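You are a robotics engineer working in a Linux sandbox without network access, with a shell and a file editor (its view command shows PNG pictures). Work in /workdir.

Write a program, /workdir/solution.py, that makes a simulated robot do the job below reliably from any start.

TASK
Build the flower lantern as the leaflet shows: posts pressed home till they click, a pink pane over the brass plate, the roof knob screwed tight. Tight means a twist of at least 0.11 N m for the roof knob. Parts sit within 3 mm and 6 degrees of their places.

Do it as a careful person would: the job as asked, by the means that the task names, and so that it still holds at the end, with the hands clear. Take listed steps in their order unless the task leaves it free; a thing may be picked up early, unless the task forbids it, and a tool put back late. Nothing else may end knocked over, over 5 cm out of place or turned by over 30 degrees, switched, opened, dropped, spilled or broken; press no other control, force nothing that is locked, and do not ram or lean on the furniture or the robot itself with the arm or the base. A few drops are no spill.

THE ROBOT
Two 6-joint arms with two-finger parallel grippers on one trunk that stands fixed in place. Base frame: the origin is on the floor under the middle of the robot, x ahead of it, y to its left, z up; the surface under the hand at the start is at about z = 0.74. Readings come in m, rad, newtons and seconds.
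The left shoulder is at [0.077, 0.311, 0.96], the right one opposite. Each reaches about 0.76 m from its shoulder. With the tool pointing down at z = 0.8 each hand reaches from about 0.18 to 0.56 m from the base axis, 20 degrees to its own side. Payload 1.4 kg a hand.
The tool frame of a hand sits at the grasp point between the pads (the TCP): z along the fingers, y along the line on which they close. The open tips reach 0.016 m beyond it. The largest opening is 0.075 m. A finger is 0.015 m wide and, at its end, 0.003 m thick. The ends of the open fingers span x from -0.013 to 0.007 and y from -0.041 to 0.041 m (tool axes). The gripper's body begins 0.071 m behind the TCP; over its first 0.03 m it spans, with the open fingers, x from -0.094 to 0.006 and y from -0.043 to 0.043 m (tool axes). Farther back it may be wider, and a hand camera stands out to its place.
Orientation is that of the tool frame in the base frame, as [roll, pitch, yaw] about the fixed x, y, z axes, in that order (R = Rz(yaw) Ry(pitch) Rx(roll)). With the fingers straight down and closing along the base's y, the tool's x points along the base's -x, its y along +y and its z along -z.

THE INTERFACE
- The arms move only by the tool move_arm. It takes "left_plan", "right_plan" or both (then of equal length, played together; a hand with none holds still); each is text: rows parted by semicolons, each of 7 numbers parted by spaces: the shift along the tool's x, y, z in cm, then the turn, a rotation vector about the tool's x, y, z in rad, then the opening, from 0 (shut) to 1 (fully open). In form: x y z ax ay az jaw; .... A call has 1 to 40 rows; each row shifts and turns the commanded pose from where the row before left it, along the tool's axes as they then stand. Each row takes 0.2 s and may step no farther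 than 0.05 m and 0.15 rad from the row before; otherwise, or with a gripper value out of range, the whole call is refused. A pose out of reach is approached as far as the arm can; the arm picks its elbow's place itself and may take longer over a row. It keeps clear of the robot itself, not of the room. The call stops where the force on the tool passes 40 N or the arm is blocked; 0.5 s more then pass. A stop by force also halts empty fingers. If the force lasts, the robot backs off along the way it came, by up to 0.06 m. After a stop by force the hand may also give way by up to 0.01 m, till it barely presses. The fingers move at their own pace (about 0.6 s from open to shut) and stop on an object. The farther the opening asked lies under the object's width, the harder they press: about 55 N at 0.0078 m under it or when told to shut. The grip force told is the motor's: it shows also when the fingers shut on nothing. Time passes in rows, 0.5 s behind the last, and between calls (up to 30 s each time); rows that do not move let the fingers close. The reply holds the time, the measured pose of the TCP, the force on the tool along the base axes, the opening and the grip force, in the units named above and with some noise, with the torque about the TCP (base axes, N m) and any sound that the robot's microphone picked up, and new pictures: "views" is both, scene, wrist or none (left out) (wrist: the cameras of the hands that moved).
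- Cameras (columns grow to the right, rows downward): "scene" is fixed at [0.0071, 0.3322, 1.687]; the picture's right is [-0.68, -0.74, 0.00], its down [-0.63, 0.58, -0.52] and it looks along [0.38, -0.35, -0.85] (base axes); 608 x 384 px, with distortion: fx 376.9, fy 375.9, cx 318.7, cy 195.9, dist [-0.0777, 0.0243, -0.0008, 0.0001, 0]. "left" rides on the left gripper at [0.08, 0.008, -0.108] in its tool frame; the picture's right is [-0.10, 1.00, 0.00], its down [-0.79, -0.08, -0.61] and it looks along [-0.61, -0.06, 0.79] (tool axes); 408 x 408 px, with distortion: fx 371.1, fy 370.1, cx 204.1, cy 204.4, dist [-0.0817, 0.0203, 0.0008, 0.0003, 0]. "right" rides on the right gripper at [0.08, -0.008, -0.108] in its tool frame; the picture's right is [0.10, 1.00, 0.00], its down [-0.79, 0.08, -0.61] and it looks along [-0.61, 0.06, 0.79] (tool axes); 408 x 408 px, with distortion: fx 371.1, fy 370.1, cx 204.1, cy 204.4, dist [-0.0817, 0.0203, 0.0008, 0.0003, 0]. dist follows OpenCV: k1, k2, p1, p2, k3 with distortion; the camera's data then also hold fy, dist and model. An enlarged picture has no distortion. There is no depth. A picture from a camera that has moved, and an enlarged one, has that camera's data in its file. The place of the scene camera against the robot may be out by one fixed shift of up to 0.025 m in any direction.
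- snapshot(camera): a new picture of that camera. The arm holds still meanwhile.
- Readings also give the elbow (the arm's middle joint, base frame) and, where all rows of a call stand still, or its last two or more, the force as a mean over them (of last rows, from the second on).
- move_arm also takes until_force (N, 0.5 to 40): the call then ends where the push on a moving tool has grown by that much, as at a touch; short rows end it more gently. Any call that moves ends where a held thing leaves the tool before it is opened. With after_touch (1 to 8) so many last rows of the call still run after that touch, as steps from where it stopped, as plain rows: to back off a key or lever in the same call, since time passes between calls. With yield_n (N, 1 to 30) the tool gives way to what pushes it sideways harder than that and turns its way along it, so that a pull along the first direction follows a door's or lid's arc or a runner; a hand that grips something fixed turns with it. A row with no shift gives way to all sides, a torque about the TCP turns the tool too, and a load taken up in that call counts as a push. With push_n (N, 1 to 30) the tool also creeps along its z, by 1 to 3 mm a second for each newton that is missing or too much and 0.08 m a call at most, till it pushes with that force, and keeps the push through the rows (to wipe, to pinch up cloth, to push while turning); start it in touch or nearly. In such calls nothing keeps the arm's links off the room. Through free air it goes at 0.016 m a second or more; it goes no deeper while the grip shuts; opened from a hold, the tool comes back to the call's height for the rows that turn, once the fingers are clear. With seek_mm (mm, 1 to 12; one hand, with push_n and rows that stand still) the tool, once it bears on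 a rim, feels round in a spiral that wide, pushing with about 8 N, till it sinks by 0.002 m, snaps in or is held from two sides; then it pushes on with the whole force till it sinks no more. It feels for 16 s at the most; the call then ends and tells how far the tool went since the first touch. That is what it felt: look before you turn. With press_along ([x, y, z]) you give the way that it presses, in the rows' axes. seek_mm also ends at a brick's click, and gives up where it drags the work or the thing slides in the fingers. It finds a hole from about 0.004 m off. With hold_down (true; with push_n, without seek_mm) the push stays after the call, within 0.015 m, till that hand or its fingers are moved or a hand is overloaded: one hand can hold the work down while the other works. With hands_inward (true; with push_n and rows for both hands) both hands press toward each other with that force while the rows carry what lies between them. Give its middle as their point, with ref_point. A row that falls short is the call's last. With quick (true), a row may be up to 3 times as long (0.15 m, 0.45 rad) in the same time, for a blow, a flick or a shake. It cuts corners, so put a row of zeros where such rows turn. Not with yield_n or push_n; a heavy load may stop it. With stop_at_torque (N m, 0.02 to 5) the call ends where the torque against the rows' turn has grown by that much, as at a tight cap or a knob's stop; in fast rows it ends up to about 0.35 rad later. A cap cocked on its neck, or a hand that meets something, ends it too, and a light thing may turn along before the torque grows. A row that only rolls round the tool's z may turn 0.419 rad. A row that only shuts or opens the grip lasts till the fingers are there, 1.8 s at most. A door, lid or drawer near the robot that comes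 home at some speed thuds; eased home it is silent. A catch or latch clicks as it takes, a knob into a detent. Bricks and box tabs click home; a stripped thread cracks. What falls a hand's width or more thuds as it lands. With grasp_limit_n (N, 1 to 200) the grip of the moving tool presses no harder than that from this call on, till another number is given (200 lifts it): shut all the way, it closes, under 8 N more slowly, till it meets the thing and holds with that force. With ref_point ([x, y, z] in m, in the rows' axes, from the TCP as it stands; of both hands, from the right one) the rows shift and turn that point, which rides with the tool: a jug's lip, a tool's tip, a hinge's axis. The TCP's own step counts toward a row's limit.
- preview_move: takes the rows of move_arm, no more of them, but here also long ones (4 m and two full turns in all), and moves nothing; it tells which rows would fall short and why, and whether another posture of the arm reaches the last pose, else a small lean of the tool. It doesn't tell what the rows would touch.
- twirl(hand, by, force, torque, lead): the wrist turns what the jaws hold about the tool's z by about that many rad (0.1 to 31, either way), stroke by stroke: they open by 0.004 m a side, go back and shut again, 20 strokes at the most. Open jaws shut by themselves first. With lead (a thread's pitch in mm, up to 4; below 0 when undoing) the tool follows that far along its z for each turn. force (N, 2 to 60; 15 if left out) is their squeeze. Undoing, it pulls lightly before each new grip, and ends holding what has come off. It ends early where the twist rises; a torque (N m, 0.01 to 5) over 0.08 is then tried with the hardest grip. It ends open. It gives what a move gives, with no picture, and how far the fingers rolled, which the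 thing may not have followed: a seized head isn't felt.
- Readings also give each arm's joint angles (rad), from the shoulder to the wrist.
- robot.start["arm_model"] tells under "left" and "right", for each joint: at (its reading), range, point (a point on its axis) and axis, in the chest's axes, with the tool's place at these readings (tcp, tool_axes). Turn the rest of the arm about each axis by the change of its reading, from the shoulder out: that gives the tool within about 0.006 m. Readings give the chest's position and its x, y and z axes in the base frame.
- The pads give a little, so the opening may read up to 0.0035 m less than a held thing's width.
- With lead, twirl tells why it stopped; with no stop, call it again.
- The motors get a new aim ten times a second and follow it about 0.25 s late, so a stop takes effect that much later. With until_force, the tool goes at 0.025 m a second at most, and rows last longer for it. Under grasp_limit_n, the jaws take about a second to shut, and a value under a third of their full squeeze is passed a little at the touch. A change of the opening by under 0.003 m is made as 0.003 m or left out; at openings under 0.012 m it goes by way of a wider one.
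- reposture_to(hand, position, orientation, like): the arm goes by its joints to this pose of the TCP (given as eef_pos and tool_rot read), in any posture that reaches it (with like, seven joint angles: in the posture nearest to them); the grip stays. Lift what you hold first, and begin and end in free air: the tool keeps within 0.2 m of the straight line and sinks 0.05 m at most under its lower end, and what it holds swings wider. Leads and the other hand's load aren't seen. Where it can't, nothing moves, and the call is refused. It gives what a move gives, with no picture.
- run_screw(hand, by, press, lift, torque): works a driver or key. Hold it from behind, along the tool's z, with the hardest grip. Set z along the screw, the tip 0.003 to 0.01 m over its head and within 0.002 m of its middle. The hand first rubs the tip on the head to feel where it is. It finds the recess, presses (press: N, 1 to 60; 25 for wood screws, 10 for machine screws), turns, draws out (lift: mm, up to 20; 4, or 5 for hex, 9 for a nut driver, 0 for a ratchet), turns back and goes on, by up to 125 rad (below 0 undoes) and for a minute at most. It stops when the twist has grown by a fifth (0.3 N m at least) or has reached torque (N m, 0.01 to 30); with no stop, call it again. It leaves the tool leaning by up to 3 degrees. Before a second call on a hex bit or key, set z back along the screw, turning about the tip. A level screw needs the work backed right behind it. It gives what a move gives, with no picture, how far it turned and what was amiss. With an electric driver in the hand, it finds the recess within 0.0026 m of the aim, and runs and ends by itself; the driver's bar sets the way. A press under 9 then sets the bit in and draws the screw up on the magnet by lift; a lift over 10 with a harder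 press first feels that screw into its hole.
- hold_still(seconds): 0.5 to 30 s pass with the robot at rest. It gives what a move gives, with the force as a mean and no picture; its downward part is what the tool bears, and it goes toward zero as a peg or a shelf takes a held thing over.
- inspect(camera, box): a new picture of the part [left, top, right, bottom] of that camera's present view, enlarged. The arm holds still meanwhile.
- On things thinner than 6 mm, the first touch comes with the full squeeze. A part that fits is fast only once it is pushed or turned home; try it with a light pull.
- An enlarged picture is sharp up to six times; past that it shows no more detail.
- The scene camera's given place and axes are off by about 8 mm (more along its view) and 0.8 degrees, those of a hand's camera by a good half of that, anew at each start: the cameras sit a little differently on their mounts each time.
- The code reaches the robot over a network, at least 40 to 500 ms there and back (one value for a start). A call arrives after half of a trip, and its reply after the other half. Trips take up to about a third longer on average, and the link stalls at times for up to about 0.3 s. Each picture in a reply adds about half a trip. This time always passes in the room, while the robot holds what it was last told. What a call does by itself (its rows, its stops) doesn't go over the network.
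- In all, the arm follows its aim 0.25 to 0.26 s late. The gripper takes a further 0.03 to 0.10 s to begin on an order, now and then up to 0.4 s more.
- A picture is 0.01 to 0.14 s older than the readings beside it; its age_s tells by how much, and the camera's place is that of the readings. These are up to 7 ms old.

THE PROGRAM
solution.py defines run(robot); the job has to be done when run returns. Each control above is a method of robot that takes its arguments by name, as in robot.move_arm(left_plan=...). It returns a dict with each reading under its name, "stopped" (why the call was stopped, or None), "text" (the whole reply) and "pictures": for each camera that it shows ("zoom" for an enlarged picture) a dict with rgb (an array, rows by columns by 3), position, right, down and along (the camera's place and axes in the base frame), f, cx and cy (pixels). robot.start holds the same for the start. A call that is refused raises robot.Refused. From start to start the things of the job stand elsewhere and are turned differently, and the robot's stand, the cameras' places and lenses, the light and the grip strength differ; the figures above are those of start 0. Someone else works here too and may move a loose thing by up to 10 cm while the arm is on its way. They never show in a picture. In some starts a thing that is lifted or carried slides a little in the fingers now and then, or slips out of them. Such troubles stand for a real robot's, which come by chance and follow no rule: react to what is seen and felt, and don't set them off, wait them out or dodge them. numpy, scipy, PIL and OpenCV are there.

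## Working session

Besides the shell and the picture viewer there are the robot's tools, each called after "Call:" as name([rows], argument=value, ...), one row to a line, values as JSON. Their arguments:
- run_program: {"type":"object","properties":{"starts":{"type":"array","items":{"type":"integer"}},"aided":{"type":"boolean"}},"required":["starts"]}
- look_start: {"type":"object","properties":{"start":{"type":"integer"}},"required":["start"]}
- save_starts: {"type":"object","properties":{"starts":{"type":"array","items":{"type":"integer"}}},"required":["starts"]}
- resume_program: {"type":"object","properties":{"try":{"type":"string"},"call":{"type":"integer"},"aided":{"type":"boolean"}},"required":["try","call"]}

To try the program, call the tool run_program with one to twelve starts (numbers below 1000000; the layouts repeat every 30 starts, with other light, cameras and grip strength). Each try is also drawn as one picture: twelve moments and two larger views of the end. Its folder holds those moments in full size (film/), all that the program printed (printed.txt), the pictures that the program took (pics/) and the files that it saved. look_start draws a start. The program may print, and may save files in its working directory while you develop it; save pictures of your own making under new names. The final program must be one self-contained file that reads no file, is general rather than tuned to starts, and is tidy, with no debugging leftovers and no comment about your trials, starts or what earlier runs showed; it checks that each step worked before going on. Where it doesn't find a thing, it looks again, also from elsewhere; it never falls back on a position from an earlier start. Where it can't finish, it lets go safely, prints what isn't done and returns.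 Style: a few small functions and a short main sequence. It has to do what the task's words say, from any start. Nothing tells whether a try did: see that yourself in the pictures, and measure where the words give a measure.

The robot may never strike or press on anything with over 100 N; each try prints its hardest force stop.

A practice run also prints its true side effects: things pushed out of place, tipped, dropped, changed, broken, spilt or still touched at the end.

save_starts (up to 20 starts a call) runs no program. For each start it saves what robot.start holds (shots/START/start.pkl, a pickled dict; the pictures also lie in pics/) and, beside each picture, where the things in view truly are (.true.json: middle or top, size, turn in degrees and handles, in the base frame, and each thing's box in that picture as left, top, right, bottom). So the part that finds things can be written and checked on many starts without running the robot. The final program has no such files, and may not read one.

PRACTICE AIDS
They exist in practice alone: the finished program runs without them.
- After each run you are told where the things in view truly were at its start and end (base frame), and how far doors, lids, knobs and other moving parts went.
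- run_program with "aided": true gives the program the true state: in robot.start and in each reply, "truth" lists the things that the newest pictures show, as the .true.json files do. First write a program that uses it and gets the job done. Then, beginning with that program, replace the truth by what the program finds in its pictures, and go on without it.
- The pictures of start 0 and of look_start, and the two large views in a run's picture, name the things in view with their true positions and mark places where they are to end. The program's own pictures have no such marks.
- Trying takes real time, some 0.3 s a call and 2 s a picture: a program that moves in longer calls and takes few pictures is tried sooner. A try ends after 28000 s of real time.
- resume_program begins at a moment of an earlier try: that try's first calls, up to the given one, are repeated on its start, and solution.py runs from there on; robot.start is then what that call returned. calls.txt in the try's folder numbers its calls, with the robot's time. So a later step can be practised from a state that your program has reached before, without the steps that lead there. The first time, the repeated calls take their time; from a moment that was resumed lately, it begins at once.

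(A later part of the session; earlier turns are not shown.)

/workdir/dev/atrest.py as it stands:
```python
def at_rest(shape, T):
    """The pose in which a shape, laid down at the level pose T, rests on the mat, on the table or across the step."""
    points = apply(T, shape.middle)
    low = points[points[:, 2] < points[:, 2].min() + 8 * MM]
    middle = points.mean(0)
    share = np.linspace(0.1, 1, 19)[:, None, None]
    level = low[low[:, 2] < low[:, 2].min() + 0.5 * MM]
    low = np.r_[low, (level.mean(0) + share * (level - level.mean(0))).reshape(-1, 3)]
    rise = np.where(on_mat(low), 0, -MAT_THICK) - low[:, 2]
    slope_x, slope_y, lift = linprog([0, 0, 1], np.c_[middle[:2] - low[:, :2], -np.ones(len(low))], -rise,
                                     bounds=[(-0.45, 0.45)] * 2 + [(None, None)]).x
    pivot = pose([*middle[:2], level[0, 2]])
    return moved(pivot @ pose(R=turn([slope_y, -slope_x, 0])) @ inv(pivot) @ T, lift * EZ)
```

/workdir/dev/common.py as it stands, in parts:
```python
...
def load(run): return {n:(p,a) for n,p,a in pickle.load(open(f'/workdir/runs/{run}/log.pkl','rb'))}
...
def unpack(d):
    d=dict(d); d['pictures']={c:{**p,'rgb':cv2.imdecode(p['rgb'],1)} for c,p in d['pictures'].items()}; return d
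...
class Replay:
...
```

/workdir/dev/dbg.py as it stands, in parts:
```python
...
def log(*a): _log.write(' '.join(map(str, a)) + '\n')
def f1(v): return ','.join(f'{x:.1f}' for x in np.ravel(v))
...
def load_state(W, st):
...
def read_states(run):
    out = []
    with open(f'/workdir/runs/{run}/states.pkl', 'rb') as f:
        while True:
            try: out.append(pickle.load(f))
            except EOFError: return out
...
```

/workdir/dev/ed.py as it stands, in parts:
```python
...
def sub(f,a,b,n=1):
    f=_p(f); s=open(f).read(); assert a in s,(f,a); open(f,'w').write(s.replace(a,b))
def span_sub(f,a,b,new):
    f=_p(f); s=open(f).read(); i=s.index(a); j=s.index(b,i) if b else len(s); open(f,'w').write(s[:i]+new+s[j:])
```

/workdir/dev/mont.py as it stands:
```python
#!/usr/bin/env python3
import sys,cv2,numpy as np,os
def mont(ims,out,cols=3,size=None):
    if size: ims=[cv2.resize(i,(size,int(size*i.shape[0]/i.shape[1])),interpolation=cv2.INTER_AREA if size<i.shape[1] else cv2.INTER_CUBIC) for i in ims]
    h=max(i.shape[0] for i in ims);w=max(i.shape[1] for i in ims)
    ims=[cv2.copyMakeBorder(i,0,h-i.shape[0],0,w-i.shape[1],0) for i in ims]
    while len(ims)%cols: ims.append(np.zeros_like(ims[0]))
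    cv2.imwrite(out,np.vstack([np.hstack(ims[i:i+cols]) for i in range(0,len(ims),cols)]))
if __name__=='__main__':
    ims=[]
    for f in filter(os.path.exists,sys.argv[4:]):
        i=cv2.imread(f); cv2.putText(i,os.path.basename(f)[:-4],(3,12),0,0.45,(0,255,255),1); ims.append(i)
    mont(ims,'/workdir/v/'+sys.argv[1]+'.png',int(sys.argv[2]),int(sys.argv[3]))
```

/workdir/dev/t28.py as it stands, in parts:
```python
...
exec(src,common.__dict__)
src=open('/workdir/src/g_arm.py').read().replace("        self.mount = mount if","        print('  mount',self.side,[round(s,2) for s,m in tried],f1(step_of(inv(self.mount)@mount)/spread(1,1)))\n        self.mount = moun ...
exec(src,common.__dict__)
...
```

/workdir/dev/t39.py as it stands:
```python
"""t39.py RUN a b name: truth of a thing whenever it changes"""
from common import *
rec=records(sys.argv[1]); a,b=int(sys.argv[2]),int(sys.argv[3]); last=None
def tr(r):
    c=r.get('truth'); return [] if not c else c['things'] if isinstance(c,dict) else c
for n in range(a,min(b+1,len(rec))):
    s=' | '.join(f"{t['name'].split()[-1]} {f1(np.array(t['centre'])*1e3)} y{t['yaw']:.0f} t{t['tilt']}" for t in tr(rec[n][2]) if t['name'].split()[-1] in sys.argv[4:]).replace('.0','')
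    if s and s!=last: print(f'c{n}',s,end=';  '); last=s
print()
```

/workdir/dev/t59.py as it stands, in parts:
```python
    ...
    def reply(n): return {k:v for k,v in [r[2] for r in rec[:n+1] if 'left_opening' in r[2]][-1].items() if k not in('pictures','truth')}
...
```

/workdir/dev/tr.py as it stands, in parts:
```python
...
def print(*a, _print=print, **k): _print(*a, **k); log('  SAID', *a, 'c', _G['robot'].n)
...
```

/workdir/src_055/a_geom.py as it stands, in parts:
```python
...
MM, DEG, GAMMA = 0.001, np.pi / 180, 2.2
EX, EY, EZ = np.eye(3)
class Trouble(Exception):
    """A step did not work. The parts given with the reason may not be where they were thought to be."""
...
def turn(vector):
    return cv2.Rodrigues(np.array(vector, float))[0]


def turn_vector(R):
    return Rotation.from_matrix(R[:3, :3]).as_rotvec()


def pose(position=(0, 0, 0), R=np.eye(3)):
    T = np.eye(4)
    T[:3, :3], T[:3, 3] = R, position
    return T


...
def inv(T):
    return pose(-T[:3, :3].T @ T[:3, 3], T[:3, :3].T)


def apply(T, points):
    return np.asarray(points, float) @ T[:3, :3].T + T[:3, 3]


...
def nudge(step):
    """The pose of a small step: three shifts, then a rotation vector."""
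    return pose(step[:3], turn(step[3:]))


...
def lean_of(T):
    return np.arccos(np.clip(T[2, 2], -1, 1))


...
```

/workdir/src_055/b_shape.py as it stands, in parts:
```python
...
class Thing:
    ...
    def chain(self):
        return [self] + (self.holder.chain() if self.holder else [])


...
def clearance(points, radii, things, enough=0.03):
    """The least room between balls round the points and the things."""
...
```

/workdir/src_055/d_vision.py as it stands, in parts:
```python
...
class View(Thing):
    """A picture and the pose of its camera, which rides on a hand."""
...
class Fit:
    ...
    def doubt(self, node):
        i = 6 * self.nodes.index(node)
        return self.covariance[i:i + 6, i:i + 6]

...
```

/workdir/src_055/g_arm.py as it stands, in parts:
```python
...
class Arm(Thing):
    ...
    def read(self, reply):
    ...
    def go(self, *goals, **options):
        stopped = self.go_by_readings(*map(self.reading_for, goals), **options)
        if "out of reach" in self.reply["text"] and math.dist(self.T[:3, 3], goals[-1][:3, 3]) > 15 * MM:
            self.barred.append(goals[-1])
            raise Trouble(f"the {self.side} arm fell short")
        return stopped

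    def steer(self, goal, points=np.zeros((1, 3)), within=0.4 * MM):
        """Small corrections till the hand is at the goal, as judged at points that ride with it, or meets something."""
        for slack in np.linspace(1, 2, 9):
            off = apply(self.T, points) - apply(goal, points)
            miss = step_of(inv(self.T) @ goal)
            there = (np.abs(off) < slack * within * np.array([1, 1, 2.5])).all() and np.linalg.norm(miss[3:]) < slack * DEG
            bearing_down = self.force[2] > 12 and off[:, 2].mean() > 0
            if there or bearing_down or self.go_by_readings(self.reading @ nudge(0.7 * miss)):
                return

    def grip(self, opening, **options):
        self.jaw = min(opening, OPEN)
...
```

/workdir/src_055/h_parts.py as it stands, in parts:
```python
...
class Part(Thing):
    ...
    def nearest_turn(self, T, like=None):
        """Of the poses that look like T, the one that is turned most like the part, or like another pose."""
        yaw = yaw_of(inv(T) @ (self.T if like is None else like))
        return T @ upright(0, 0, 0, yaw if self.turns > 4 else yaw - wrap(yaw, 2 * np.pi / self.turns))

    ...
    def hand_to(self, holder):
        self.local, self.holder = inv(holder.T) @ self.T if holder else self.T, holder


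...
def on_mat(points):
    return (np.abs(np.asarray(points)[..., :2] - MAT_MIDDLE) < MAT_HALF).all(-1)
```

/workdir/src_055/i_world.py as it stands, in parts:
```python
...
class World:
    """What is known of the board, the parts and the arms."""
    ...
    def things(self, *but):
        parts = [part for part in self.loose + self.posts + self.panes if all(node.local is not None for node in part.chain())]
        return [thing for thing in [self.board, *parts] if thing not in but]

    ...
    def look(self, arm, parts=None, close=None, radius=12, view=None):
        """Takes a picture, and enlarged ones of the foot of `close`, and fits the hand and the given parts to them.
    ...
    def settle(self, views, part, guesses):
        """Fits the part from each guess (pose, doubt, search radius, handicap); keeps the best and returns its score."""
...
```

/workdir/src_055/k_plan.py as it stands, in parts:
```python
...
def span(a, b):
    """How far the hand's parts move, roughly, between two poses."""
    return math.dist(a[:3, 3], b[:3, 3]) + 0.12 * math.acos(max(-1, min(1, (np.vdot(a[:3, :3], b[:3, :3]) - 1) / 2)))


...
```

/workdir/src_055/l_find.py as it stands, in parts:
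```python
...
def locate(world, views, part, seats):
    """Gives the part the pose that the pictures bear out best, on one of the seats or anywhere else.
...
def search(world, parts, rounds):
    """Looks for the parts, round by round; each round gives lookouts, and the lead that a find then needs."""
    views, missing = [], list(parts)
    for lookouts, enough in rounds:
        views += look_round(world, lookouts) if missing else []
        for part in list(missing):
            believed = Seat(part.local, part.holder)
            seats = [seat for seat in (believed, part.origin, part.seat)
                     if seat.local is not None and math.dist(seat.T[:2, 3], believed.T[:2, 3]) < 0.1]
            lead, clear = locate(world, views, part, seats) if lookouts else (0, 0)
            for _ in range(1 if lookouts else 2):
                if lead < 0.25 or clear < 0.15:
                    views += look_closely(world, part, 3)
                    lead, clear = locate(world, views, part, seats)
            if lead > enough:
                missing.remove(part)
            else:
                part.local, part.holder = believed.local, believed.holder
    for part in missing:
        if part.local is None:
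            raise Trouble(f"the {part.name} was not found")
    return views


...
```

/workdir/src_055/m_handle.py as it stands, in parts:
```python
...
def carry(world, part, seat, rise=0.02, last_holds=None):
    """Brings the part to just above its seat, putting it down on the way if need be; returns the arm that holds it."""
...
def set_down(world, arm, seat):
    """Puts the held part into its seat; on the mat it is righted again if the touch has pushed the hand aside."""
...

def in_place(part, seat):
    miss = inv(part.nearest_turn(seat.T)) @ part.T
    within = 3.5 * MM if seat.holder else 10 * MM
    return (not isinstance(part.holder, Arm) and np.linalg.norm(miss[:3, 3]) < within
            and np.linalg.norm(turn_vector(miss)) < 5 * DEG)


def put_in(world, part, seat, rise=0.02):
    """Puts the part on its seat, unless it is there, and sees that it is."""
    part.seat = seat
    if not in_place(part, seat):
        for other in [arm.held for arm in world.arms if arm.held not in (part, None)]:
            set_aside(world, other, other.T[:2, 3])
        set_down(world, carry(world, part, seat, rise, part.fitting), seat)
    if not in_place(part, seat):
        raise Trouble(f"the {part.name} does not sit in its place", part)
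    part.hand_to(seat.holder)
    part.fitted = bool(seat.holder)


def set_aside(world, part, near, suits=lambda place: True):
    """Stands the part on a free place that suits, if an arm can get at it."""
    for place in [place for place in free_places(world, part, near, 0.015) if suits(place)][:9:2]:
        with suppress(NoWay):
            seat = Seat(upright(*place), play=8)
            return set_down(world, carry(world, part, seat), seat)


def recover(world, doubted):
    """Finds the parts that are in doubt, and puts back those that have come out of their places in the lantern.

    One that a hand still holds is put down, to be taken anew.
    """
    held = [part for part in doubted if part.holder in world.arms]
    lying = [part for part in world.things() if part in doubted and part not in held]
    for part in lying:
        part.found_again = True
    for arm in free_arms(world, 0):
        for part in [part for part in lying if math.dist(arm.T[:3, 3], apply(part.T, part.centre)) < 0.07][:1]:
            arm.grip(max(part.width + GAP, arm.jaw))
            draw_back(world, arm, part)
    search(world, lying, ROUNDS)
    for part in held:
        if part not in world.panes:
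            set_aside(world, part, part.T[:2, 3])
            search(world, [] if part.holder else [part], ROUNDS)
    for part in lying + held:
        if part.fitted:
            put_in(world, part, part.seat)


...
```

```bash
cd /workdir/dev; cat ../runs/05[45]*/log.txt | grep FINAL | awk '{split($3,a,","); n[$2]++; if(!($2 in mn)||a[3]+0<mn[$2])mn[$2]=a[3]+0; if(a[3]+0>mx[$2])mx[$2]=a[3]+0; if (a[3]+0<-1) print} END{for(k in n)print k,n[k],mn[k],mx[k]}'; ./sm 055_start433 | cut -c1-200 | tail -22
```

```text
  FINAL roof -1.3,-0.8,-2.9,0.0,-0.1,-0.1
  FINAL roof -2.1,0.7,-2.0,-0.1,-0.8,1.2
  FINAL roof -1.3,1.3,-2.1,-0.3,-0.6,0.0
base 24 0 
frame 25 0 0.1
candle 23 -0.1 
cup 30 -0.1 0.1
roof 26 -2.9 0.1
post 93 -0.1 1.6
pane 100 0 
    c176 {} right hand out of reach, : row 1 (row 1: joint 4 at its end (1 is at the shoulder); short by .006 m and 0 rad)
    c180 {} right hand out of reach, : row 1 (row 1: joint 4 at its end (1 is at the shoulder); short by .004 m and .017 rad)
    c184 {} right hand out of reach, : row 1 (row 1: joint 4 at its end (1 is at the shoulder); short by .013 m and .017 rad)
    c187 {'push_n': 5, 'seek_mm': 4} the right tool went since the first touch: [-.0035, -.0017, .005]
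    c188 {'push_n': 5, 'seek_mm': 4} the right tool went since the first touch: [.0081, .0049, -.0001]
    c192 {} right hand out of reach, : row 4 (row 4: joint 4 at its end (1 is at the shoulder); short by .011 m and 0 rad)
  SAID Trying again, as the right arm fell short. c 192
#cup c192 [r10.0]
  SAID Trying again, as the base is not where it was. c 200
  FIND ['base'] c 200
  located base lead .45 1.52 3 17.6,10.2,11.9 lean .1 yaw 1.2
#cup c207 [r9.7] cup;[r10.0] cand;
#setting c266 [r10.0][r10.0] base;
#posts c300 [l*20.0][r20.0](snap) post;[l20.0]
    c451 {'push_n': 5, 'seek_mm': 4} the left tool went since the first touch: [0, -.0001, .0001] post;[r15.0](snap)[l20.0] post;[r15.0](snap)[l10.0] post;[r15.0](snap)
#panes c557 [r10.0] pane;[r10.0] pane;[r10.0] pane;[r10.0] pane;
#frame c772 [l20.0] fram;[r10.0] roof;
#knob c829 [r0]
    c936 {'stop_at_torque': .14} stopped in row 18 (right hand): the torque grew by the amount asked
    c942 {'stop_at_torque': .21} stopped in row 9 (right hand): the torque grew by the amount asked
  SAID The lantern is built. c 946
END c 948 cpu 224 real 2845
```

```bash
cd /workdir/dev; ./lg 055_start433 "##### cup" 100 170; python3 t39.py 055_start433 40 200 base cup | cut -c1-2500
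```

```text
##### cup and candle c 40 cpu 104 real 650
== cup c 40 t 70.5
  chose right  tilt 10.0 -1.1,-1.1,25.0 headings 45.0,30.0
  n0041 pick r board 143/160  1.6,-1.3,-.4,.3,.3,0
  settled cup .57 4.6,4.7,-.3,0,.2,0
  n0043 pick r board 149/161  .2,-.3,-.2,.1,.1,0
  settled cup .56 -.5,-1.1,0,-.3,-.4,0
  n0047 pick r board 76/82  .8,-.2,0,0,.1,.1
  picked True .0426 -1.3,0,-.4,-.1,.1,-.2
  SHIFTED -.9,-.6,.3,.1,0,0
  n0051 watch r board 78/81  1.5,-.4,.4,.1,.3,0 | base 141/167 -.1,.1,0,0,0,0 | cup 18/57 -.1,.1,0,0,0,0
  n0061 watch r board 70/70  1.2,.4,.9,0,.3,-.1 | base 168/211 -.1,0,0,0,0,0 | cup 28/111 .1,-.1,.2,0,0,0
  settled base .79 0,0,0,0,0,0
  n0066 watch r board 73/73  .1,-.2,-.3,0,0,0 | base 158/204 .1,0,0,0,0,0 | cup 34/111 -.1,.1,.2,0,.1,0
  settled base .76 0,0,0,0,0,0
  aligned .1,-.1,9.1,0,.1,0 .8,.2,.3
  pushed 5 .3,.4,.2,0,.1,0 4.3,1.4,4.1
  pushed 5 .4,.2,-.3,.1,0,0 5.6,3.2,7.2
  SHIFTED 0,0,3.7,8.6,-8.6,0
  n0070 watch r board 57/57  -.1,0,-.9,.1,0,-.1 | base 153/170 0,-.1,0,0,0,0 | cup 42/50 0,0,0,0,0,0
  n0080 watch r board 0/0 ADRIFT .6,-1.0,1.8,.2,.2,0 | base 84/181 -.1,.6,0,0,0,-.1 | cup 54/116 -.1,.1,.1,0,0,0
  settled base .47 0,0,0,0,0,0
  n0091 watch r board 31/49  2.3,-.3,1.6,0,.3,0 | base 162/191 .6,.7,0,0,0,.3 | cup 53/115 0,0,.1,0,0,0
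  settled base .84 0,.1,0,0,0,0
    c94 move_arm {} right hand out of reach, approached as far as the arm can: row 1 (row 1: joint 4 at its end (1 is at the shoulder); short by .004 m and .035 rad)
    c97 move_arm {} right hand out of reach, approached as far as the arm can: row 1 (row 1: joint 4 at its end (1 is at the shoulder); short by .003 m and 0 rad)
    c100 move_arm {} right hand out of reach, approached as far as the arm can: row 1 (row 1: joint 4 at its end (1 is at the shoulder); short by .003 m and .035 rad)
  n0102 watch r board 36/53  .9,.1,3.4,-.1,.2,-.1 | base 145/190 1.5,.1,0,0,0,0 | cup 57/115 -.1,.1,.1,.1,0,0
  settled base .72 0,0,0,0,0,0
    c104 move_arm {} right hand out of reach, approached as far as the arm can: row 1 (row 1: joint 4 at its end (1 is at the shoulder); short by .006 m and 0 rad)
    c106 move_arm {} right hand out of reach, approached as far as the arm can: row 1 (row 1: joint 4 at its end (1 is at the shoulder); short by .01 m and .017 rad)
    c108 move_arm {} right hand out of reach, approached as far as the arm can: row 1 (row 1: joint 4 at its end (1 is at the shoulder); short by .007 m and 0 rad)
    c112 move_arm {} right hand out of reach, approached as far as the arm can: row 1 (row 1: joint 4 at its end (1 is at the shoulder); short by .011 m and .017 rad)
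  n0113 watch r board 44/52  .6,.2,.7,0,.1,0 | base 155/180 -.5,.3,0,0,0,.1 | cup 54/115 -.1,.1,.1,0,0,0
  settled base .85 0,0,0,0,0,0
    c118 move_arm {} right hand out of reach, approached as far as the arm can: row 1 (row 1: joint 4 at its end (1 is at the shoulder); short by .005 m and .035 rad)
    c122 move_arm {} right hand out of reach, approached as far as the arm can: row 1 (row 1: joint 4 at its end (1 is at the shoulder); short by .007 m and 0 rad)
  n0124 watch r board 41/53  .5,-.8,.1,.1,0,0 | base 171/191 0,.3,0,0,0,0 | cup 56/115 0,0,.1,0,0,0
  settled base .88 0,0,0,0,0,0
  aligned -4.6,-5.5,9.2,-.4,.1,0 -7.2,-3.8,-2.2
    c126 move_arm {'push_n': 5, 'seek_mm': 4} the right tool went since the first touch: [-.0086, -.0041, .0012]
  pushed 5 -28.3,-26.8,6.1,-4.7,5.3,0 6.9,3.2,-1.8
    c127 move_arm {'push_n': 5, 'seek_mm': 4} the right tool went since the first touch: [-.008, -.0086, -.0013]
  pushed 5 -31.1,-36.1,6.0,-4.8,5.1,0 -6.8,-2.8,5.6
  n0128 watch r board 67/70  -2.6,1.4,-1.7,-.1,-.6,-.1 | base 125/154 -.8,-.5,0,0,0,-.1 | cup 31/60 0,0,0,0,0,0
    c135 move_arm {} right hand out of reach, approached as far as the arm can: row 1 (row 1: joint 4 at its end (1 is at the shoulder); short by .007 m and .035 rad)
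    c137 move_arm {} right hand out of reach, approached as far as the arm can: row 1 (row 1: joint 4 at its end (1 is at the shoulder); short by .005 m and .035 rad)
    c139 move_arm {} right hand out of reach, approached as far as the arm can: row 1 (row 1: joint 4 at its end (1 is at the shoulder); short by .004 m and 0 rad)
  n0141 watch r board 40/59  1.5,-1.6,.4,.1,.3,.1 | base 86/177 .8,1.7,0,0,0,-.4 | cup 46/116 .1,-.1,.2,0,0,0
  settled base .48 1.1,0,0,0,0,.1
    c145 move_arm {} right hand out of reach, approached as far as the arm can: row 1 (row 1: joint 4 at its end (1 is at the shoulder); short by .005 m and .017 rad)
    c146 move_arm {} right hand out of reach, approached as far as the arm can: row 1 (row 1: joint 4 at its end (1 is at the shoulder); short by .003 m and 0 rad)
    c148 move_arm {} right hand out of reach, approached as far as the arm can: row 1 (row 1: joint 4 at its end (1 is at the shoulder); short by .004 m and .035 rad)
    c150 move_arm {} right hand out of reach, approached as far as the arm can: row 1 (row 1: joint 4 at its end (1 is at the shoulder); short by .012 m and .017 rad)
  n0152 watch r board 37/52  1.0,.7,.4,-.1,.2,-.3 | base 81/179 .2,0,0,0,0,.1 | cup 53/116 0,0,.2,-.1,.1,0
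  settled base .62 1.9,.1,0,0,0,0
    c159 move_arm {} right hand out of reach, approached as far as the arm can: row 1 (row 1: joint 4 at its end (1 is at the shoulder); short by .004 m and 0 rad)
    c161 move_arm {} right hand out of reach, approached as far as the arm can: row 1 (row 1: joint 4 at its end (1 is at the shoulder); short by .004 m and 0 rad)
  n0163 watch r board 40/54  1.1,.5,.8,0,.2,.1 | base 159/189 -1.2,-.1,0,0,0,-.1 | cup 53/116 0,0,.1,-.1,.1,0
  settled base .80 0,0,0,0,0,0
    c166 move_arm {} right hand out of reach, approached as far as the arm can: row 1 (row 1: joint 4 at its end (1 is at the shoulder); short by .003 m and .017 rad)
    c168 move_arm {} right hand out of reach, approached as far as the arm can: row 1 (row 1: joint 4 at its end (1 is at the shoulder); short by .005 m and .017 rad)
    c170 move_arm {} right hand out of reach, approached as far as the arm can: row 1 (row 1: joint 4 at its end (1 is at the shoulder); short by .004 m and .017 rad)
    c172 move_arm {} right hand out of reach, approached as far as the arm can: row 1 (row 1: joint 4 at its end (1 is at the shoulder); short by .004 m and .017 rad)
  n0174 watch r board 41/53  1.2,0,.8,0,.2,.1 | base 166/195 .1,0,0,0,0,0 | cup 48/116 0,0,.1,-.1,.1,0
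  settled base .82 0,0,0,0,0,0
    c176 move_arm {} right hand out of reach, approached as far as the arm can: row 1 (row 1: joint 4 at its end (1 is at the shoulder); short by .006 m and 0 rad)
    c180 move_arm {} right hand out of reach, approached as far as the arm can: row 1 (row 1: joint 4 at its end (1 is at the shoulder); short by .004 m and .017 rad)
    c184 move_arm {} right hand out of reach, approached as far as the arm can: row 1 (row 1: joint 4 at its end (1 is at the shoulder); short by .013 m and .017 rad)
  n0185 watch r board 59/62  -.5,-.3,.9,.1,-.1,.1 | base 166/183 -.5,-.4,0,0,0,.1 | cup 54/116 0,0,.1,-.2,.1,0
  settled base .89 0,0,0,0,0,0
  aligned -12.8,-11.3,9.2,-2.0,2.0,0 4.2,2.9,-2.7
    c187 move_arm {'push_n': 5, 'seek_mm': 4} the right tool went since the first touch: [-.0035, -.0017, .005]
  pushed 5 -36.2,-33.8,8.4,-5.8,6.1,0 3.0,2.1,.5
    c188 move_arm {'push_n': 5, 'seek_mm': 4} the right tool went since the first touch: [.0081, .0049, -.0001]
  pushed 5 -29.3,-27.0,-.5,-5.1,5.6,0 8.2,5.0,5.5
  SHIFTED -.6,-.7,1.0,5.5,-5.5,.1
  n0189 watch r board 56/56  -2.8,1.4,-1.4,-.1,-.7,-.2 | base 38/162 -1.9,-.4,0,0,0,-.1 | cup 41/60 0,0,0,0,0,0
  entered -26.9,-23.4,1.5,1.1,-.3,0 8.2,5.0,5.5
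  sunk -26.9,-23.4,1.5,1.1,-.3,0 8.2,5.0,5.5
    c192 move_arm {} right hand out of reach, approached as far as the arm can: row 4 (row 4: joint 4 at its end (1 is at the shoulder); short by .011 m and 0 rad)
  SAID Trying again, as the right arm fell short. c 192
##### cup and candle c 192 cpu 114 real 1007
== cup c 192 t 279.7
  chose right  tilt 10.0 -1.1,-1.1,25.0 headings 28.9,29.9
  n0193 pick r board 142/156  -.4,.1,-.6,.1,-.1,-.1
  settled cup .77 .8,.1,-.1,-2.0,.3,0
  n0196 pick r board 80/86  0,-.2,-.9,.1,0,0
  picked True .042 -1.3,-.1,-1.6,-.2,.3,.1
  n0200 watch r board 82/94  -.6,-.6,-.7,.2,-.1,.1 | base 40/173 0,-1.4,0,0,0,0 | cup 40/56 0,0,0,0,0,0
  SAID Trying again, as the base is not where it was. c 200
  FIND ['base'] c 200
  n0202 look_from l board 180/186  .4,1.1,-.6,-.2,.3,0
  n0204 look_from l board 77/78  -.2,.9,.6,-.1,.1,.1
  n0206 look_from l board 246/278  -.6,-.8,0,0,0,.1
  settled base .38 3.9,9.1,.5,.3,-.1,1.3
  settled base .38 4.7,10.1,.2,.2,0,1.2
  settled base .38 4.7,10.1,.2,.2,0,1.2
  settled base .86 1.6,.1,.3,-.1,-.1,-2.5
  settled base .66 1.3,9.5,.2,.6,-1.2,.2
c40 base 493,-100,763 y-90 t0;  c42 cup 279,-124,754 y175 t12 | base 493,-100,763 y-90 t0;  c47 cup 278,-124,756 y177 t14 | base 493,-100,763 y-90 t0;  c49 cup 277,-124,773 y177 t13 | base 493,-100,763 y-90 t0;  c50 cup 491,-105,803 y161 t12 | base 493,-100,763 y-90 t0;  c52 cup 490,-103,797 y162 t11 | base 493,-100,763 y-90 t0;  c53 cup 490,-102,796 y162 t11 | base 493,-100,763 y-90 t0;  c54 cup 492,-101,795 y161 t11 | base 493,-100,763 y-90 t0;  c55 cup 488,-102,791 y161 t11 | base 493,-100,763 y-90 t0;  c56 cup 490,-101,793 y161 t11 | base 493,-100,763 y-90 t0;  c58 cup 488,-103,793 y161 t11 | base 493,-100,763 y-90 t0;  c59 cup 491,-101,795 y161 t11 | base 493,-100,763 y-90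 t0;  c60 cup 489,-102,794 y161 t11 | base 493,-100,763 y-90 t0;  c63 cup 491,-101,796 y161 t12 | base 493,-100,763 y-90 t0;  c65 cup 491,-102,795 y161 t11 | base 493,-100,763 y-90 t0;  c68 cup 491,-101,786 y161 t11 | base 493,-100,763 y-90 t0;  c72 cup 492,-101,787 y161 t11 | base 493,-100,763 y-90 t0;  c73 cup 494,-101,789 y162 t3 | base 493,-100,763 y-90 t0;  c74 cup 494,-101,789 y162 t1 | base 493,-100,763 y-90 t0;  c75 cup 492,-102,787 y162 t0 | base 493,-100,763 y-90 t0;  c76 cup 493,-101,787 y162 t3 | base 493,-100,763 y-90 t0;  c77 cup 494,-100,787 y162 t2 | base 493,-100,763 y-90 t0;  c78 cup 492,-101,787 y162 t3 | base 493,-100,763 y-90 t0;  c79 cup 490,-102,787 y162 t4 | base 493,-100,763 y-90 t0;  c82 cup 491,-102,787 y162 t3 | base 493,-100,763 y-90 t0;  c83 cup 493,-101,788 y162 t3 | base 493,-100,763 y-90 t0;  c84 cup 499,-96,787 y162 t1 | base 497,-98,763 y-90 t0;  c85 cup 494,-99,787 y162 t1 | base 494,-99,763 y-90 t0;  c86 cup 493,-99,789 y162 t1 | base 493,-99,763 y-90 t0;  c87 cup 488,-101,788 y162 t3 | base 492,-99,763 y-90 t0;  c88 cup 492,-99,787 y162 t2 | base 492,-99,763 y-90 t0;  c89 cup 486,-102,790 y162 t4 | base 492,-99,763 y-90 t0;  c90 cup 489,-101,787 y162 t3 | base 492,-99,763 y-90 t0;  c93 cup 498,-97,788 y162 t0 | base 495,-98,763 y-90 t0;  c95 cup 484,-104,788 y162 t4 | base 495,-98,763 y-90 t0;  c96 cup 490,-101,788 y162 t3 | base 495,-98,763 y-90 t0;  c99 cup 497,-97,787 y162 t1 | base 495,-98,763 y-90 t0;  c101 cup 485,-103,790 y162 t5 | base 494,-98,763 y-90 t0;  c102 cup 487,-102,789 y162 t4 | base 494,-98,763 y-90 t0;  c103 cup 488,-102,790 y162 t4 | base 494,-98,763 y-90 t0;  c104 cup 493,-99,789 y163 t2 | base 494,-98,763 y-90 t0;  c105 cup 485,-103,788 y162 t5 | base 494,-98,763 y-90 t0;  c106 cup 484,-103,788 y162 t5 | base 494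,-98,763 y-
```

```bash
cd /workdir/dev; ./sm 055_start433 | cut -c1-200 | head -10; cat ../src/f_chain.py | head -60; R=../runs/055_start433; python3 mont.py a 3 520 $R/n0041a.jpg $R/n0043a.jpg $R/n0047a.jpg $R/n0051a.jpg $R/n0066a.jpg $R/n0070a.jpg
```

```text
#finding c0 
  located base lead 1.00 1.00 14 .1,0,11.8 lean .1 yaw 0
  located roof lead .35 1.05 14 -96.8,-396.2,29.4 lean 8.6 yaw -23.0
  located frame lead .87 1.57 14 -67.9,324.1,5.3 lean .1 yaw -13.4
  located candle lead .78 .41 14 -25.2,-102.9,22.0 lean .2 yaw 0
  located cup lead .49 .20 14 -215.1,-24.5,3.0 lean 2.5 yaw 0
  located knob lead .99 .39 14 -191.0,64.0,13.5 lean .6 yaw 0
#cup c40 [r10.0]
    c94 {} right hand out of reach, : row 1 (row 1: joint 4 at its end (1 is at the shoulder); short by .004 m and .035 rad)


# ---------------------------------------------------------------- the arms

JOINTS, OPEN = [0, 1, 3, 4, 5, 6], 0.075


def hand_pose(position, yaw, tilt):
    """Fingers down, then tilted forward about the closing line, then turned about the vertical."""
    return pose(position, turn(yaw * EZ) @ turn(-tilt * EY) @ np.diag([-1.0, 1, -1]))


class Chain:
    """The joints of one arm, in the robot's frame."""

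    def __init__(self, start, side):
        model = start["arm_model"][side]
        chest = pose(start["chest position"], Rotation.from_matrix(np.transpose(start["chest axes"])).as_matrix())
        self.zero, self.range = np.array(model["at"])[JOINTS], np.array(model["range"])[JOINTS]
        self.points = apply(chest, np.array(model["point"])[JOINTS])
        self.axes = unit(np.array(model["axis"])[JOINTS] @ chest[:3, :3].T)
        self.tool = chest @ pose(model["tcp"], Rotation.from_matrix(np.transpose(model["tool_axes"])).as_matrix())
        self.usable = self.range + [0.05, -0.05]
        self.usable[2, 0] = 0.77  # stretched farther, the arm swings long after its readings have come to rest

    def forward(self, angles):
        """The tool's pose, and a point on each joint's axis with that axis."""
        R, shift, points, axes = np.eye(3), np.zeros(3), np.empty((6, 3)), np.empty((6, 3))
        for i, angle in enumerate(angles - self.zero):
            points[i], axes[i] = R @ self.points[i] + shift, R @ self.axes[i]
            R = R @ turn(self.axes[i] * angle)
            shift = points[i] - R @ self.points[i]
        return pose(shift, R) @ self.tool, points, axes

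    def solve(self, goal, errors=0):
        """Joint angles, well inside their ranges, for a pose of the tool, and how far they fall short of it."""
        toward = goal[:2, 3] - 0.17 * goal[:2, 2] - 0.04 * goal[:2, 0] - self.points[0, :2]
        angles = np.array([np.arctan2(toward[1], toward[0]) * self.axes[0, 2], 0.6, 1.4, 0.8, 1.57, 0])
        low, high = self.usable[:, 0] - np.minimum(errors, 0), self.usable[:, 1] - np.maximum(errors, 0)
        for _ in range(25):
            T, points, axes = self.forward(angles + errors)
            miss = np.r_[goal[:3, 3] - T[:3, 3], 0.2 * cv2.Rodrigues(goal[:3, :3] @ T[:3, :3].T)[0].ravel()]
            if np.linalg.norm(miss) < 0.3 * MM:
                break
            J = np.c_[np.cross(axes, T[:3, 3] - points), 0.2 * axes].T
            step = J.T @ np.linalg.solve(J @ J.T + 2e-5 * np.eye(6), miss)
            before, angles = angles, np.clip(angles + step * min(1, 0.7 / np.abs(step).max()), low, high)
            if np.abs(angles - before).max() < 2e-4:
                break
        return angles, np.linalg.norm(miss)


class Calibration:
    """A Kalman filter for where the tool truly is on the board, given the motors' readings.

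    Its state: the joints' zero errors (6), their play (6), the sag of three joints under the arm's weight (3),
    an offset of the tool (6) and an offset of the board (6).
    """
    PLAY = np.array([0.12, 0.08, 0.08, 0.15, 0.25, 0.25]) * DEG
```

View /workdir/v/a.png

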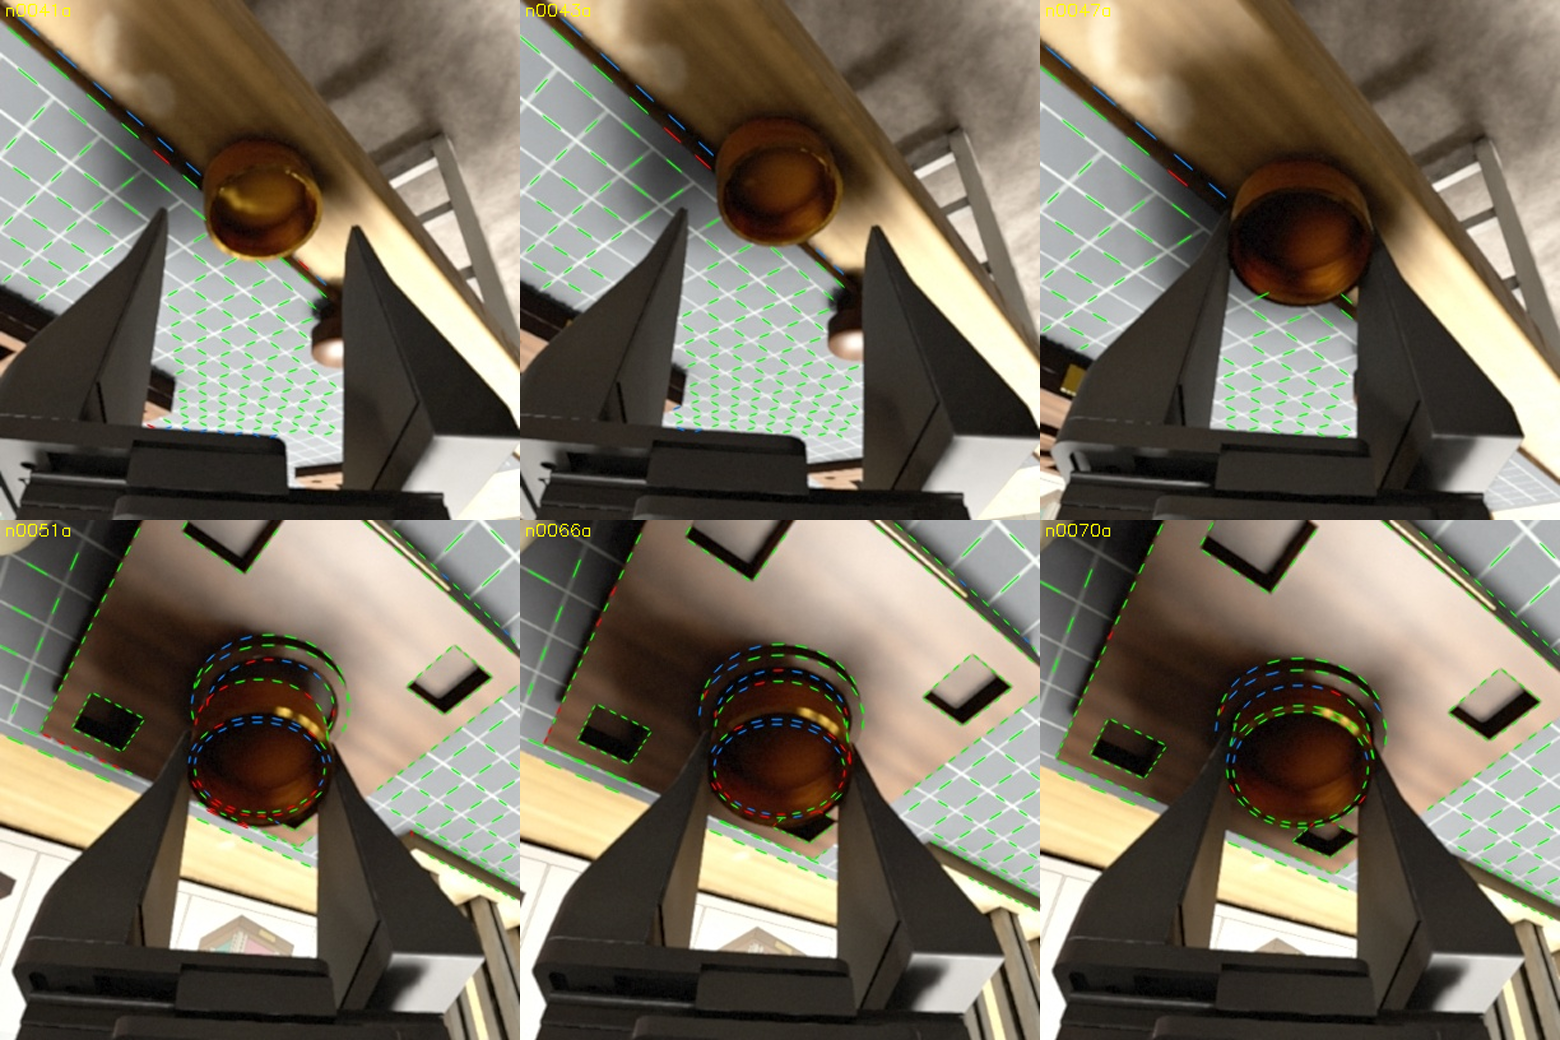

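```bash
cd /workdir/dev; cat > t84.py <<'E'
from common import *
import re
run=os.path.basename(glob.glob(f'/workdir/runs/{sys.argv[1]}*')[0])
R=Replay(run); states={}
for n,tag,st in read_states(run):
    if tag=='look': states.setdefault(n,st)
W=World(R)
def getview(c):
    load_state(W,states[c])
    for a in W.arms: a.read([r[2] for r in R.rec[:c+1] if 'left_opening' in r[2]][-1])
    k=c if R.rec[c][0]=='snapshot' else c+1
    side=R.rec[k][1]['camera']; arm=W.arms[side=='right']
    view=View(unpack(R.rec[k][2])['pictures'][side],arm.mount,arm); W.look(arm,view=view); view.local,view.holder=view.T,None
    return view
if __name__=='__main__':
    far=[int(m[1]) for m in re.finditer(r'  n(\d+) look_from',open(f'/workdir/runs/{run}/log.txt').read())][:14]
    V=[getview(c) for c in far]; C=[getview(c) for c in (43,41)]
    p=W.cup
    for views in (V,V+C[:1],V+C,C):
        l=locate(W,views,p,[]); print(len(views),l,f1(apply(p.T,p.centre)/MM),lean_of(p.T)/DEG, W.settle(views,p,[(p.local,p.doubt(1,1,1),3,0)]))
        T=pose([-.214,-.024,.006],turn(-12*DEG*EY))@pose(-p.centre); p.local=T
        s=W.settle(views,p,[(T,p.doubt(1,1,1),3,0)]); print('   truth',s,f1(apply(p.T,p.centre)/MM),lean_of(p.T)/DEG)
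E
python3 t84.py 055_start433
```

```text
14 (np.float64(0.4761787818222818), np.float64(0.203125)) -214.9,-24.6,2.7 3.138221993973604 0.6511627906976745
   truth 0.7637795275590551 -213.6,-24.4,5.6 12.131638160447238
15 (np.float64(0.6172526029147278), np.float64(0.3327500688895011)) -213.7,-24.2,6.0 12.467370952008414 0.8105263157894737
   truth 0.8052631578947368 -213.7,-24.2,6.0 12.243742783869065
16 (np.float64(0.6267109451741832), np.float64(0.36904761904761907)) -213.7,-24.2,6.1 12.610076587369996 0.8095238095238095
   truth 0.8055555555555556 -213.7,-24.2,6.1 12.393614801094342
2 (np.float64(0.369144269264274), np.float64(0.4232283464566928)) -213.9,-24.3,6.3 12.368807186177875 0.8346456692913385
   truth 0.8267716535433071 -213.8,-24.3,6.2 12.271028096402288
```

```bash
cd /workdir/dev; grep -c "out of reach" ../runs/05[0145]*/log.txt | grep -v ':0'; grep -B1 -A1 "out of reach" ../runs/05[0145]*/log.txt | grep -v 055_start433 | cut -c9-230 | head -50
```

```text
../runs/050_start107/log.txt:1
../runs/050_start114/log.txt:1
../runs/055_start433/log.txt:26
050_start107/log.txt-  chose right  tilt 0.0 -0.0,0.0,24.0 headings 74.5,15.0
050_start107/log.txt:    c38 move_arm {} right hand out of reach, approached as far as the arm can: row 13 (row 13: the arm would meet the robot's body; short by 0.007 m and 0.035 rad)
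050_start107/log.txt-  n0038 pick r board 125/142  0.8,1.9,1.4,0.4,0.5,-0.1

050_start114/log.txt-== aside frame c 694
050_start114/log.txt:    c695 move_arm {'until_force': 8} left hand out of reach, approached as far as the arm can: row 8 (row 8: the arm would meet the robot's body; short by 0.015 m and 0.0 rad) | stopped in row 8 (left 
050_start114/log.txt-END c 696 cpu 290 real 3068
```

```bash
cd /workdir/dev; cat > /tmp/e2.py <<'E'
import sys; sys.path.insert(0,'/workdir/dev')
from ed import *
sub('l_find.py','if lead < 0.25 or clear < 0.15:','if lead < 0.25 or clear < 0.15 or not on_mat(apply(part.T, part.shape.middle)).all():')
sub('g_arm.py','''        if "out of reach" in self.reply["text"] and math.dist(self.T[:3, 3], goals[-1][:3, 3]) > 15 * MM:
            self.barred.append(goals[-1])
            raise Trouble(f"the {self.side} arm fell short")
        return stopped
''','''        self.check_reach(goals[-1], 15 * MM)
        return stopped

    def check_reach(self, goal, slack):
        """Bars the goal if the last move fell short of it by more than the slack."""
        if "out of reach" in self.reply["text"] and span(self.T, goal) > slack:
            self.barred.append(goal)
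            raise Trouble(f"the {self.side} arm fell short", self.held)
''')
sub('g_arm.py','''nudge(0.7 * miss)):
                return
''','''nudge(0.7 * miss)):
                return
            self.check_reach(goal, 4 * MM)
''')
span_sub('m_handle.py','def in_place','def set_aside','''def in_place(part, seat):
    miss = inv(part.nearest_turn(seat.T)) @ part.T
    within, sunk = (3.5 * MM, 1.5 * MM) if seat.holder else (10 * MM, 5 * MM)
    return (not isinstance(part.holder, Arm) and np.linalg.norm(miss[:3, 3]) < within and miss[2, 3] > -sunk
            and np.linalg.norm(turn_vector(miss)) < 5 * DEG)


def in_the_way(world, part, seat):
    """The other parts that a hand holds, or that lie loose where this one has to go."""
    points = apply(seat.T, part.shape.middle)
    return [other for other in world.things(world.board, part, *seat.chain())
            if other.holder in world.arms or not other.holder and clearance(points, np.zeros(len(points)), [other]) < 0]


def put_in(world, part, seat, rise=0.02):
    """Puts the part on its seat, unless it is there, and sees that it is."""
    part.seat = seat
    if not in_place(part, seat):
        for other in in_the_way(world, part, seat):
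            set_aside(world, other, other.T[:2, 3])
        set_down(world, carry(world, part, seat, rise, part.fitting), seat)
    if not in_place(part, seat):
        raise Trouble(f"the {part.name} does not sit in its place", part, seat.holder)
    part.hand_to(seat.holder)
    part.fitted = bool(seat.holder)


''')
sub('m_handle.py','''        part.found_again = True
''','''        part.found_again = True
        if part.holder in lying and part.holder is not world.base:
            part.hand_to(None)
''')
E
python3 /tmp/e2.py; sed -n 1,94p ../src/a_geom.py; sed -n 75,130p ../src/b_shape.py
```

```text
"""Builds the flower lantern: cup and candle, posts, panes, frame, roof and knob, in the leaflet's order.

The hands' cameras fit the known shapes of the mat and the parts to the edges in their pictures. That tells where
each hand truly is, where the parts lie, and how a held part sits in the fingers. Each step is checked by sight,
touch or sound; after a trouble, the parts in doubt are looked for anew and the step is taken again.
The main sequence is STEPS, at the end of the file.
"""
import math
from contextlib import suppress
from functools import cache
from itertools import product, zip_longest

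import cv2
import numpy as np
from scipy.linalg import block_diag
from scipy.ndimage import gaussian_filter1d
from scipy.spatial import ConvexHull
from scipy.spatial.transform import Rotation

MM, DEG, GAMMA = 0.001, np.pi / 180, 2.2
EX, EY, EZ = np.eye(3)


class Trouble(Exception):
    """A step did not work. The parts given with the reason may not be where they were thought to be."""

    def __init__(self, reason, *parts):
        super().__init__(reason)
        self.parts = parts


class NoWay(Trouble):
    """No arm can make a move."""


# ---------------------------------------------------------------- geometry

def turn(vector):
    return cv2.Rodrigues(np.array(vector, float))[0]


def turn_vector(R):
    return Rotation.from_matrix(R[:3, :3]).as_rotvec()


def pose(position=(0, 0, 0), R=np.eye(3)):
    T = np.eye(4)
    T[:3, :3], T[:3, 3] = R, position
    return T


def upright(x, y, z=0.0, yaw=0.0):
    return pose([x, y, z], turn(yaw * EZ))


def inv(T):
    return pose(-T[:3, :3].T @ T[:3, 3], T[:3, :3].T)


def apply(T, points):
    return np.asarray(points, float) @ T[:3, :3].T + T[:3, 3]


def moved(T, shift):
    return pose(T[:3, 3] + shift, T[:3, :3])


def nudge(step):
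    """The pose of a small step: three shifts, then a rotation vector."""
    return pose(step[:3], turn(step[3:]))


def step_of(T):
    return np.r_[T[:3, 3], turn_vector(T)]


def unit(v):
    return v / np.maximum(np.linalg.norm(v, axis=-1, keepdims=True), 1e-12)


def spread(shift_mm, turn_deg):
    return np.r_[np.broadcast_to(shift_mm, 3) * MM, np.broadcast_to(turn_deg, 3) * DEG]


def yaw_of(T):
    return np.arctan2(T[1, 0] - T[0, 1], T[0, 0] + T[1, 1])


def lean_of(T):
    return np.arccos(np.clip(T[2, 2], -1, 1))


def wrap(angle, period):
    return (angle + period / 2) % period - period / 2
                         [a * b < 0, np.minimum(a, b) > 0.01], np.maximum(a, b) > 0)


class Thing:
    """A shape at a pose, given in the board's frame or in that of its holder."""

    def __init__(self, shape, local, holder=None, name=""):
        self.shape, self.local, self.holder, self.name = shape, local, holder, name

    @property
    def T(self):
        return self.holder.T @ self.local if self.holder else self.local

    def chain(self):
        return [self] + (self.holder.chain() if self.holder else [])


def first_hit(eye, points, things):
    """For each point, the share of the way from the eye at which a block of one of the things begins, or else 1."""
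    hit = np.ones(len(points))
    for thing in things:
        shape, back = thing.shape, inv(thing.T)
        if not shape.blocks:
            continue
        origin = apply(back, eye)
        slope = (apply(back, points) - origin) @ shape.normals.T + 1e-12
        crossing = (shape.offsets - 0.4 * MM - shape.normals @ origin) / slope
        enter = np.maximum.reduceat(np.where(slope < 0, crossing, 0), shape.firsts, axis=1).clip(0)
        leave = np.minimum.reduceat(np.where(slope > 0, crossing, 1), shape.firsts, axis=1)
        hit = np.minimum(hit, np.where(enter < leave, enter, 1).min(1))
    return hit


def hidden(eye, points, things):
    return first_hit(eye, points, things) < 1


def relief(eye, ground, things):
    """The height of what the eye sees in front of each point of the ground."""
    return eye[2] + (ground[:, 2] - eye[2]) * first_hit(eye, ground, things)


def gaps(points, thing):
    """How far each of the points is from the thing's nearest block, or a little less."""
    beyond = apply(inv(thing.T), points) @ thing.shape.normals.T - thing.shape.offsets
    return np.maximum.reduceat(beyond, thing.shape.firsts, axis=1).min(1)


def clearance(points, radii, things, enough=0.03):
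    """The least room between balls round the points and the things."""
    room, middle = enough, points.mean(0)
    extent = (np.linalg.norm(points - middle, axis=1) + radii).max()
    for thing in things:
        if math.dist(middle, thing.T[:3, 3]) < extent + thing.shape.radius + room:
            room = min(room, (gaps(points, thing) - radii).min())
    return room
```

```bash
cd /workdir/dev; python3 - <<'E'
from ed import *
sub('g_arm.py','and span(self.T, goal) > slack','and math.dist(self.T[:3, 3], goal[:3, 3]) > slack')
sub('g_arm.py','self.check_reach(goal, 4 * MM)','self.check_reach(goal, 3 * MM)')
sub('m_handle.py','(3.5 * MM, 1.5 * MM)','(3.5 * MM, 2 * MM)')
E
python3 -c "
import pickle
f=open('/workdir/runs/055_start439/states.pkl','rb')
while True:
    try: n,t,s=pickle.load(f)
    except EOFError: break
    if 615<n<630: print(n,t)
"; ./build.py dbg.py tr.py x7.py "RESUME=('055_start439',624,5)"
```

```text
616 look
620 look
624 look
624 frame and roof
625 look
628 look
```

Call:
resume_program(try="055_start439", call=624, aided=true)

```text
start 439: the program ran to its end; ended at 1628 s after 301 calls; force stops 0; side effects: none; picture: runs/056_start439/film.png
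truly, at the start (base frame, m): candle cup middle [0.465, 0.02, 0.758], turned 1.0 degrees; battery candle middle [0.513, 0.324, 0.758], turned -179.0 degrees; flower pane middle [0.536, -0.252, 0.797], turned 0.0 degrees; flower pane middle [0.536, -0.312, 0.797], turned 0.0 degrees; flower pane middle [0.536, -0.432, 0.797], turned 0.0 degrees; flower pane middle [0.536, -0.372, 0.797], turned 0.0 degrees; top frame middle [0.37, 0.263, 0.753], turned 176.0 degrees; lantern roof middle [0.372, -0.416, 0.783], turned -167.0 degrees; lantern post middle [0.553, 0.23, 0.807], turned -90.0 degrees; lantern post middle [0.553, 0.17, 0.807], turned -90.0 degrees; lantern post middle [0.553, 0.11, 0.807], turned -90.0 degrees; lantern post middle [0.553, 0.05, 0.807], turned -90.0 degrees; roof knob middle [0.363, -0.062, 0.762], turned 83.0 degrees; lantern base middle [0.493, -0.1, 0.763], turned -90.0 degrees; work board middle [0.448, -0.1, 0.753], turned -90.0 degrees
truly, at the end (base frame, m): battery candle middle [0.369, -0.126, 0.806], turned -17.0 degrees; flower pane middle [0.414, -0.125, 0.821], turned 91.0 degrees; flower pane middle [0.369, -0.081, 0.821], turned 0.0 degrees; flower pane middle [0.37, -0.17, 0.821], turned 1.0 degrees; flower pane middle [0.324, -0.126, 0.821], turned 91.0 degrees; top frame middle [0.368, -0.126, 0.878], turned 90.0 degrees; lantern roof middle [0.369, -0.126, 0.911], turned 88.0 degrees; lantern post middle [0.323, -0.081, 0.821], turned -179.0 degrees; lantern post middle [0.324, -0.171, 0.821], turned -179.0 degrees; lantern post middle [0.413, -0.08, 0.821], turned -180.0 degrees; lantern post middle [0.414, -0.17, 0.821], turned 90.0 degrees; roof knob middle [0.369, -0.126, 0.952], turned 81.0 degrees; lantern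 base middle [0.368, -0.126, 0.763], turned -89.0 degrees; work board middle [0.448, -0.1, 0.753], turned -90.0 degrees
Trying again, as the roof does not sit in its place.
Trying again, as the frame was not caught.
The lantern is built.
```

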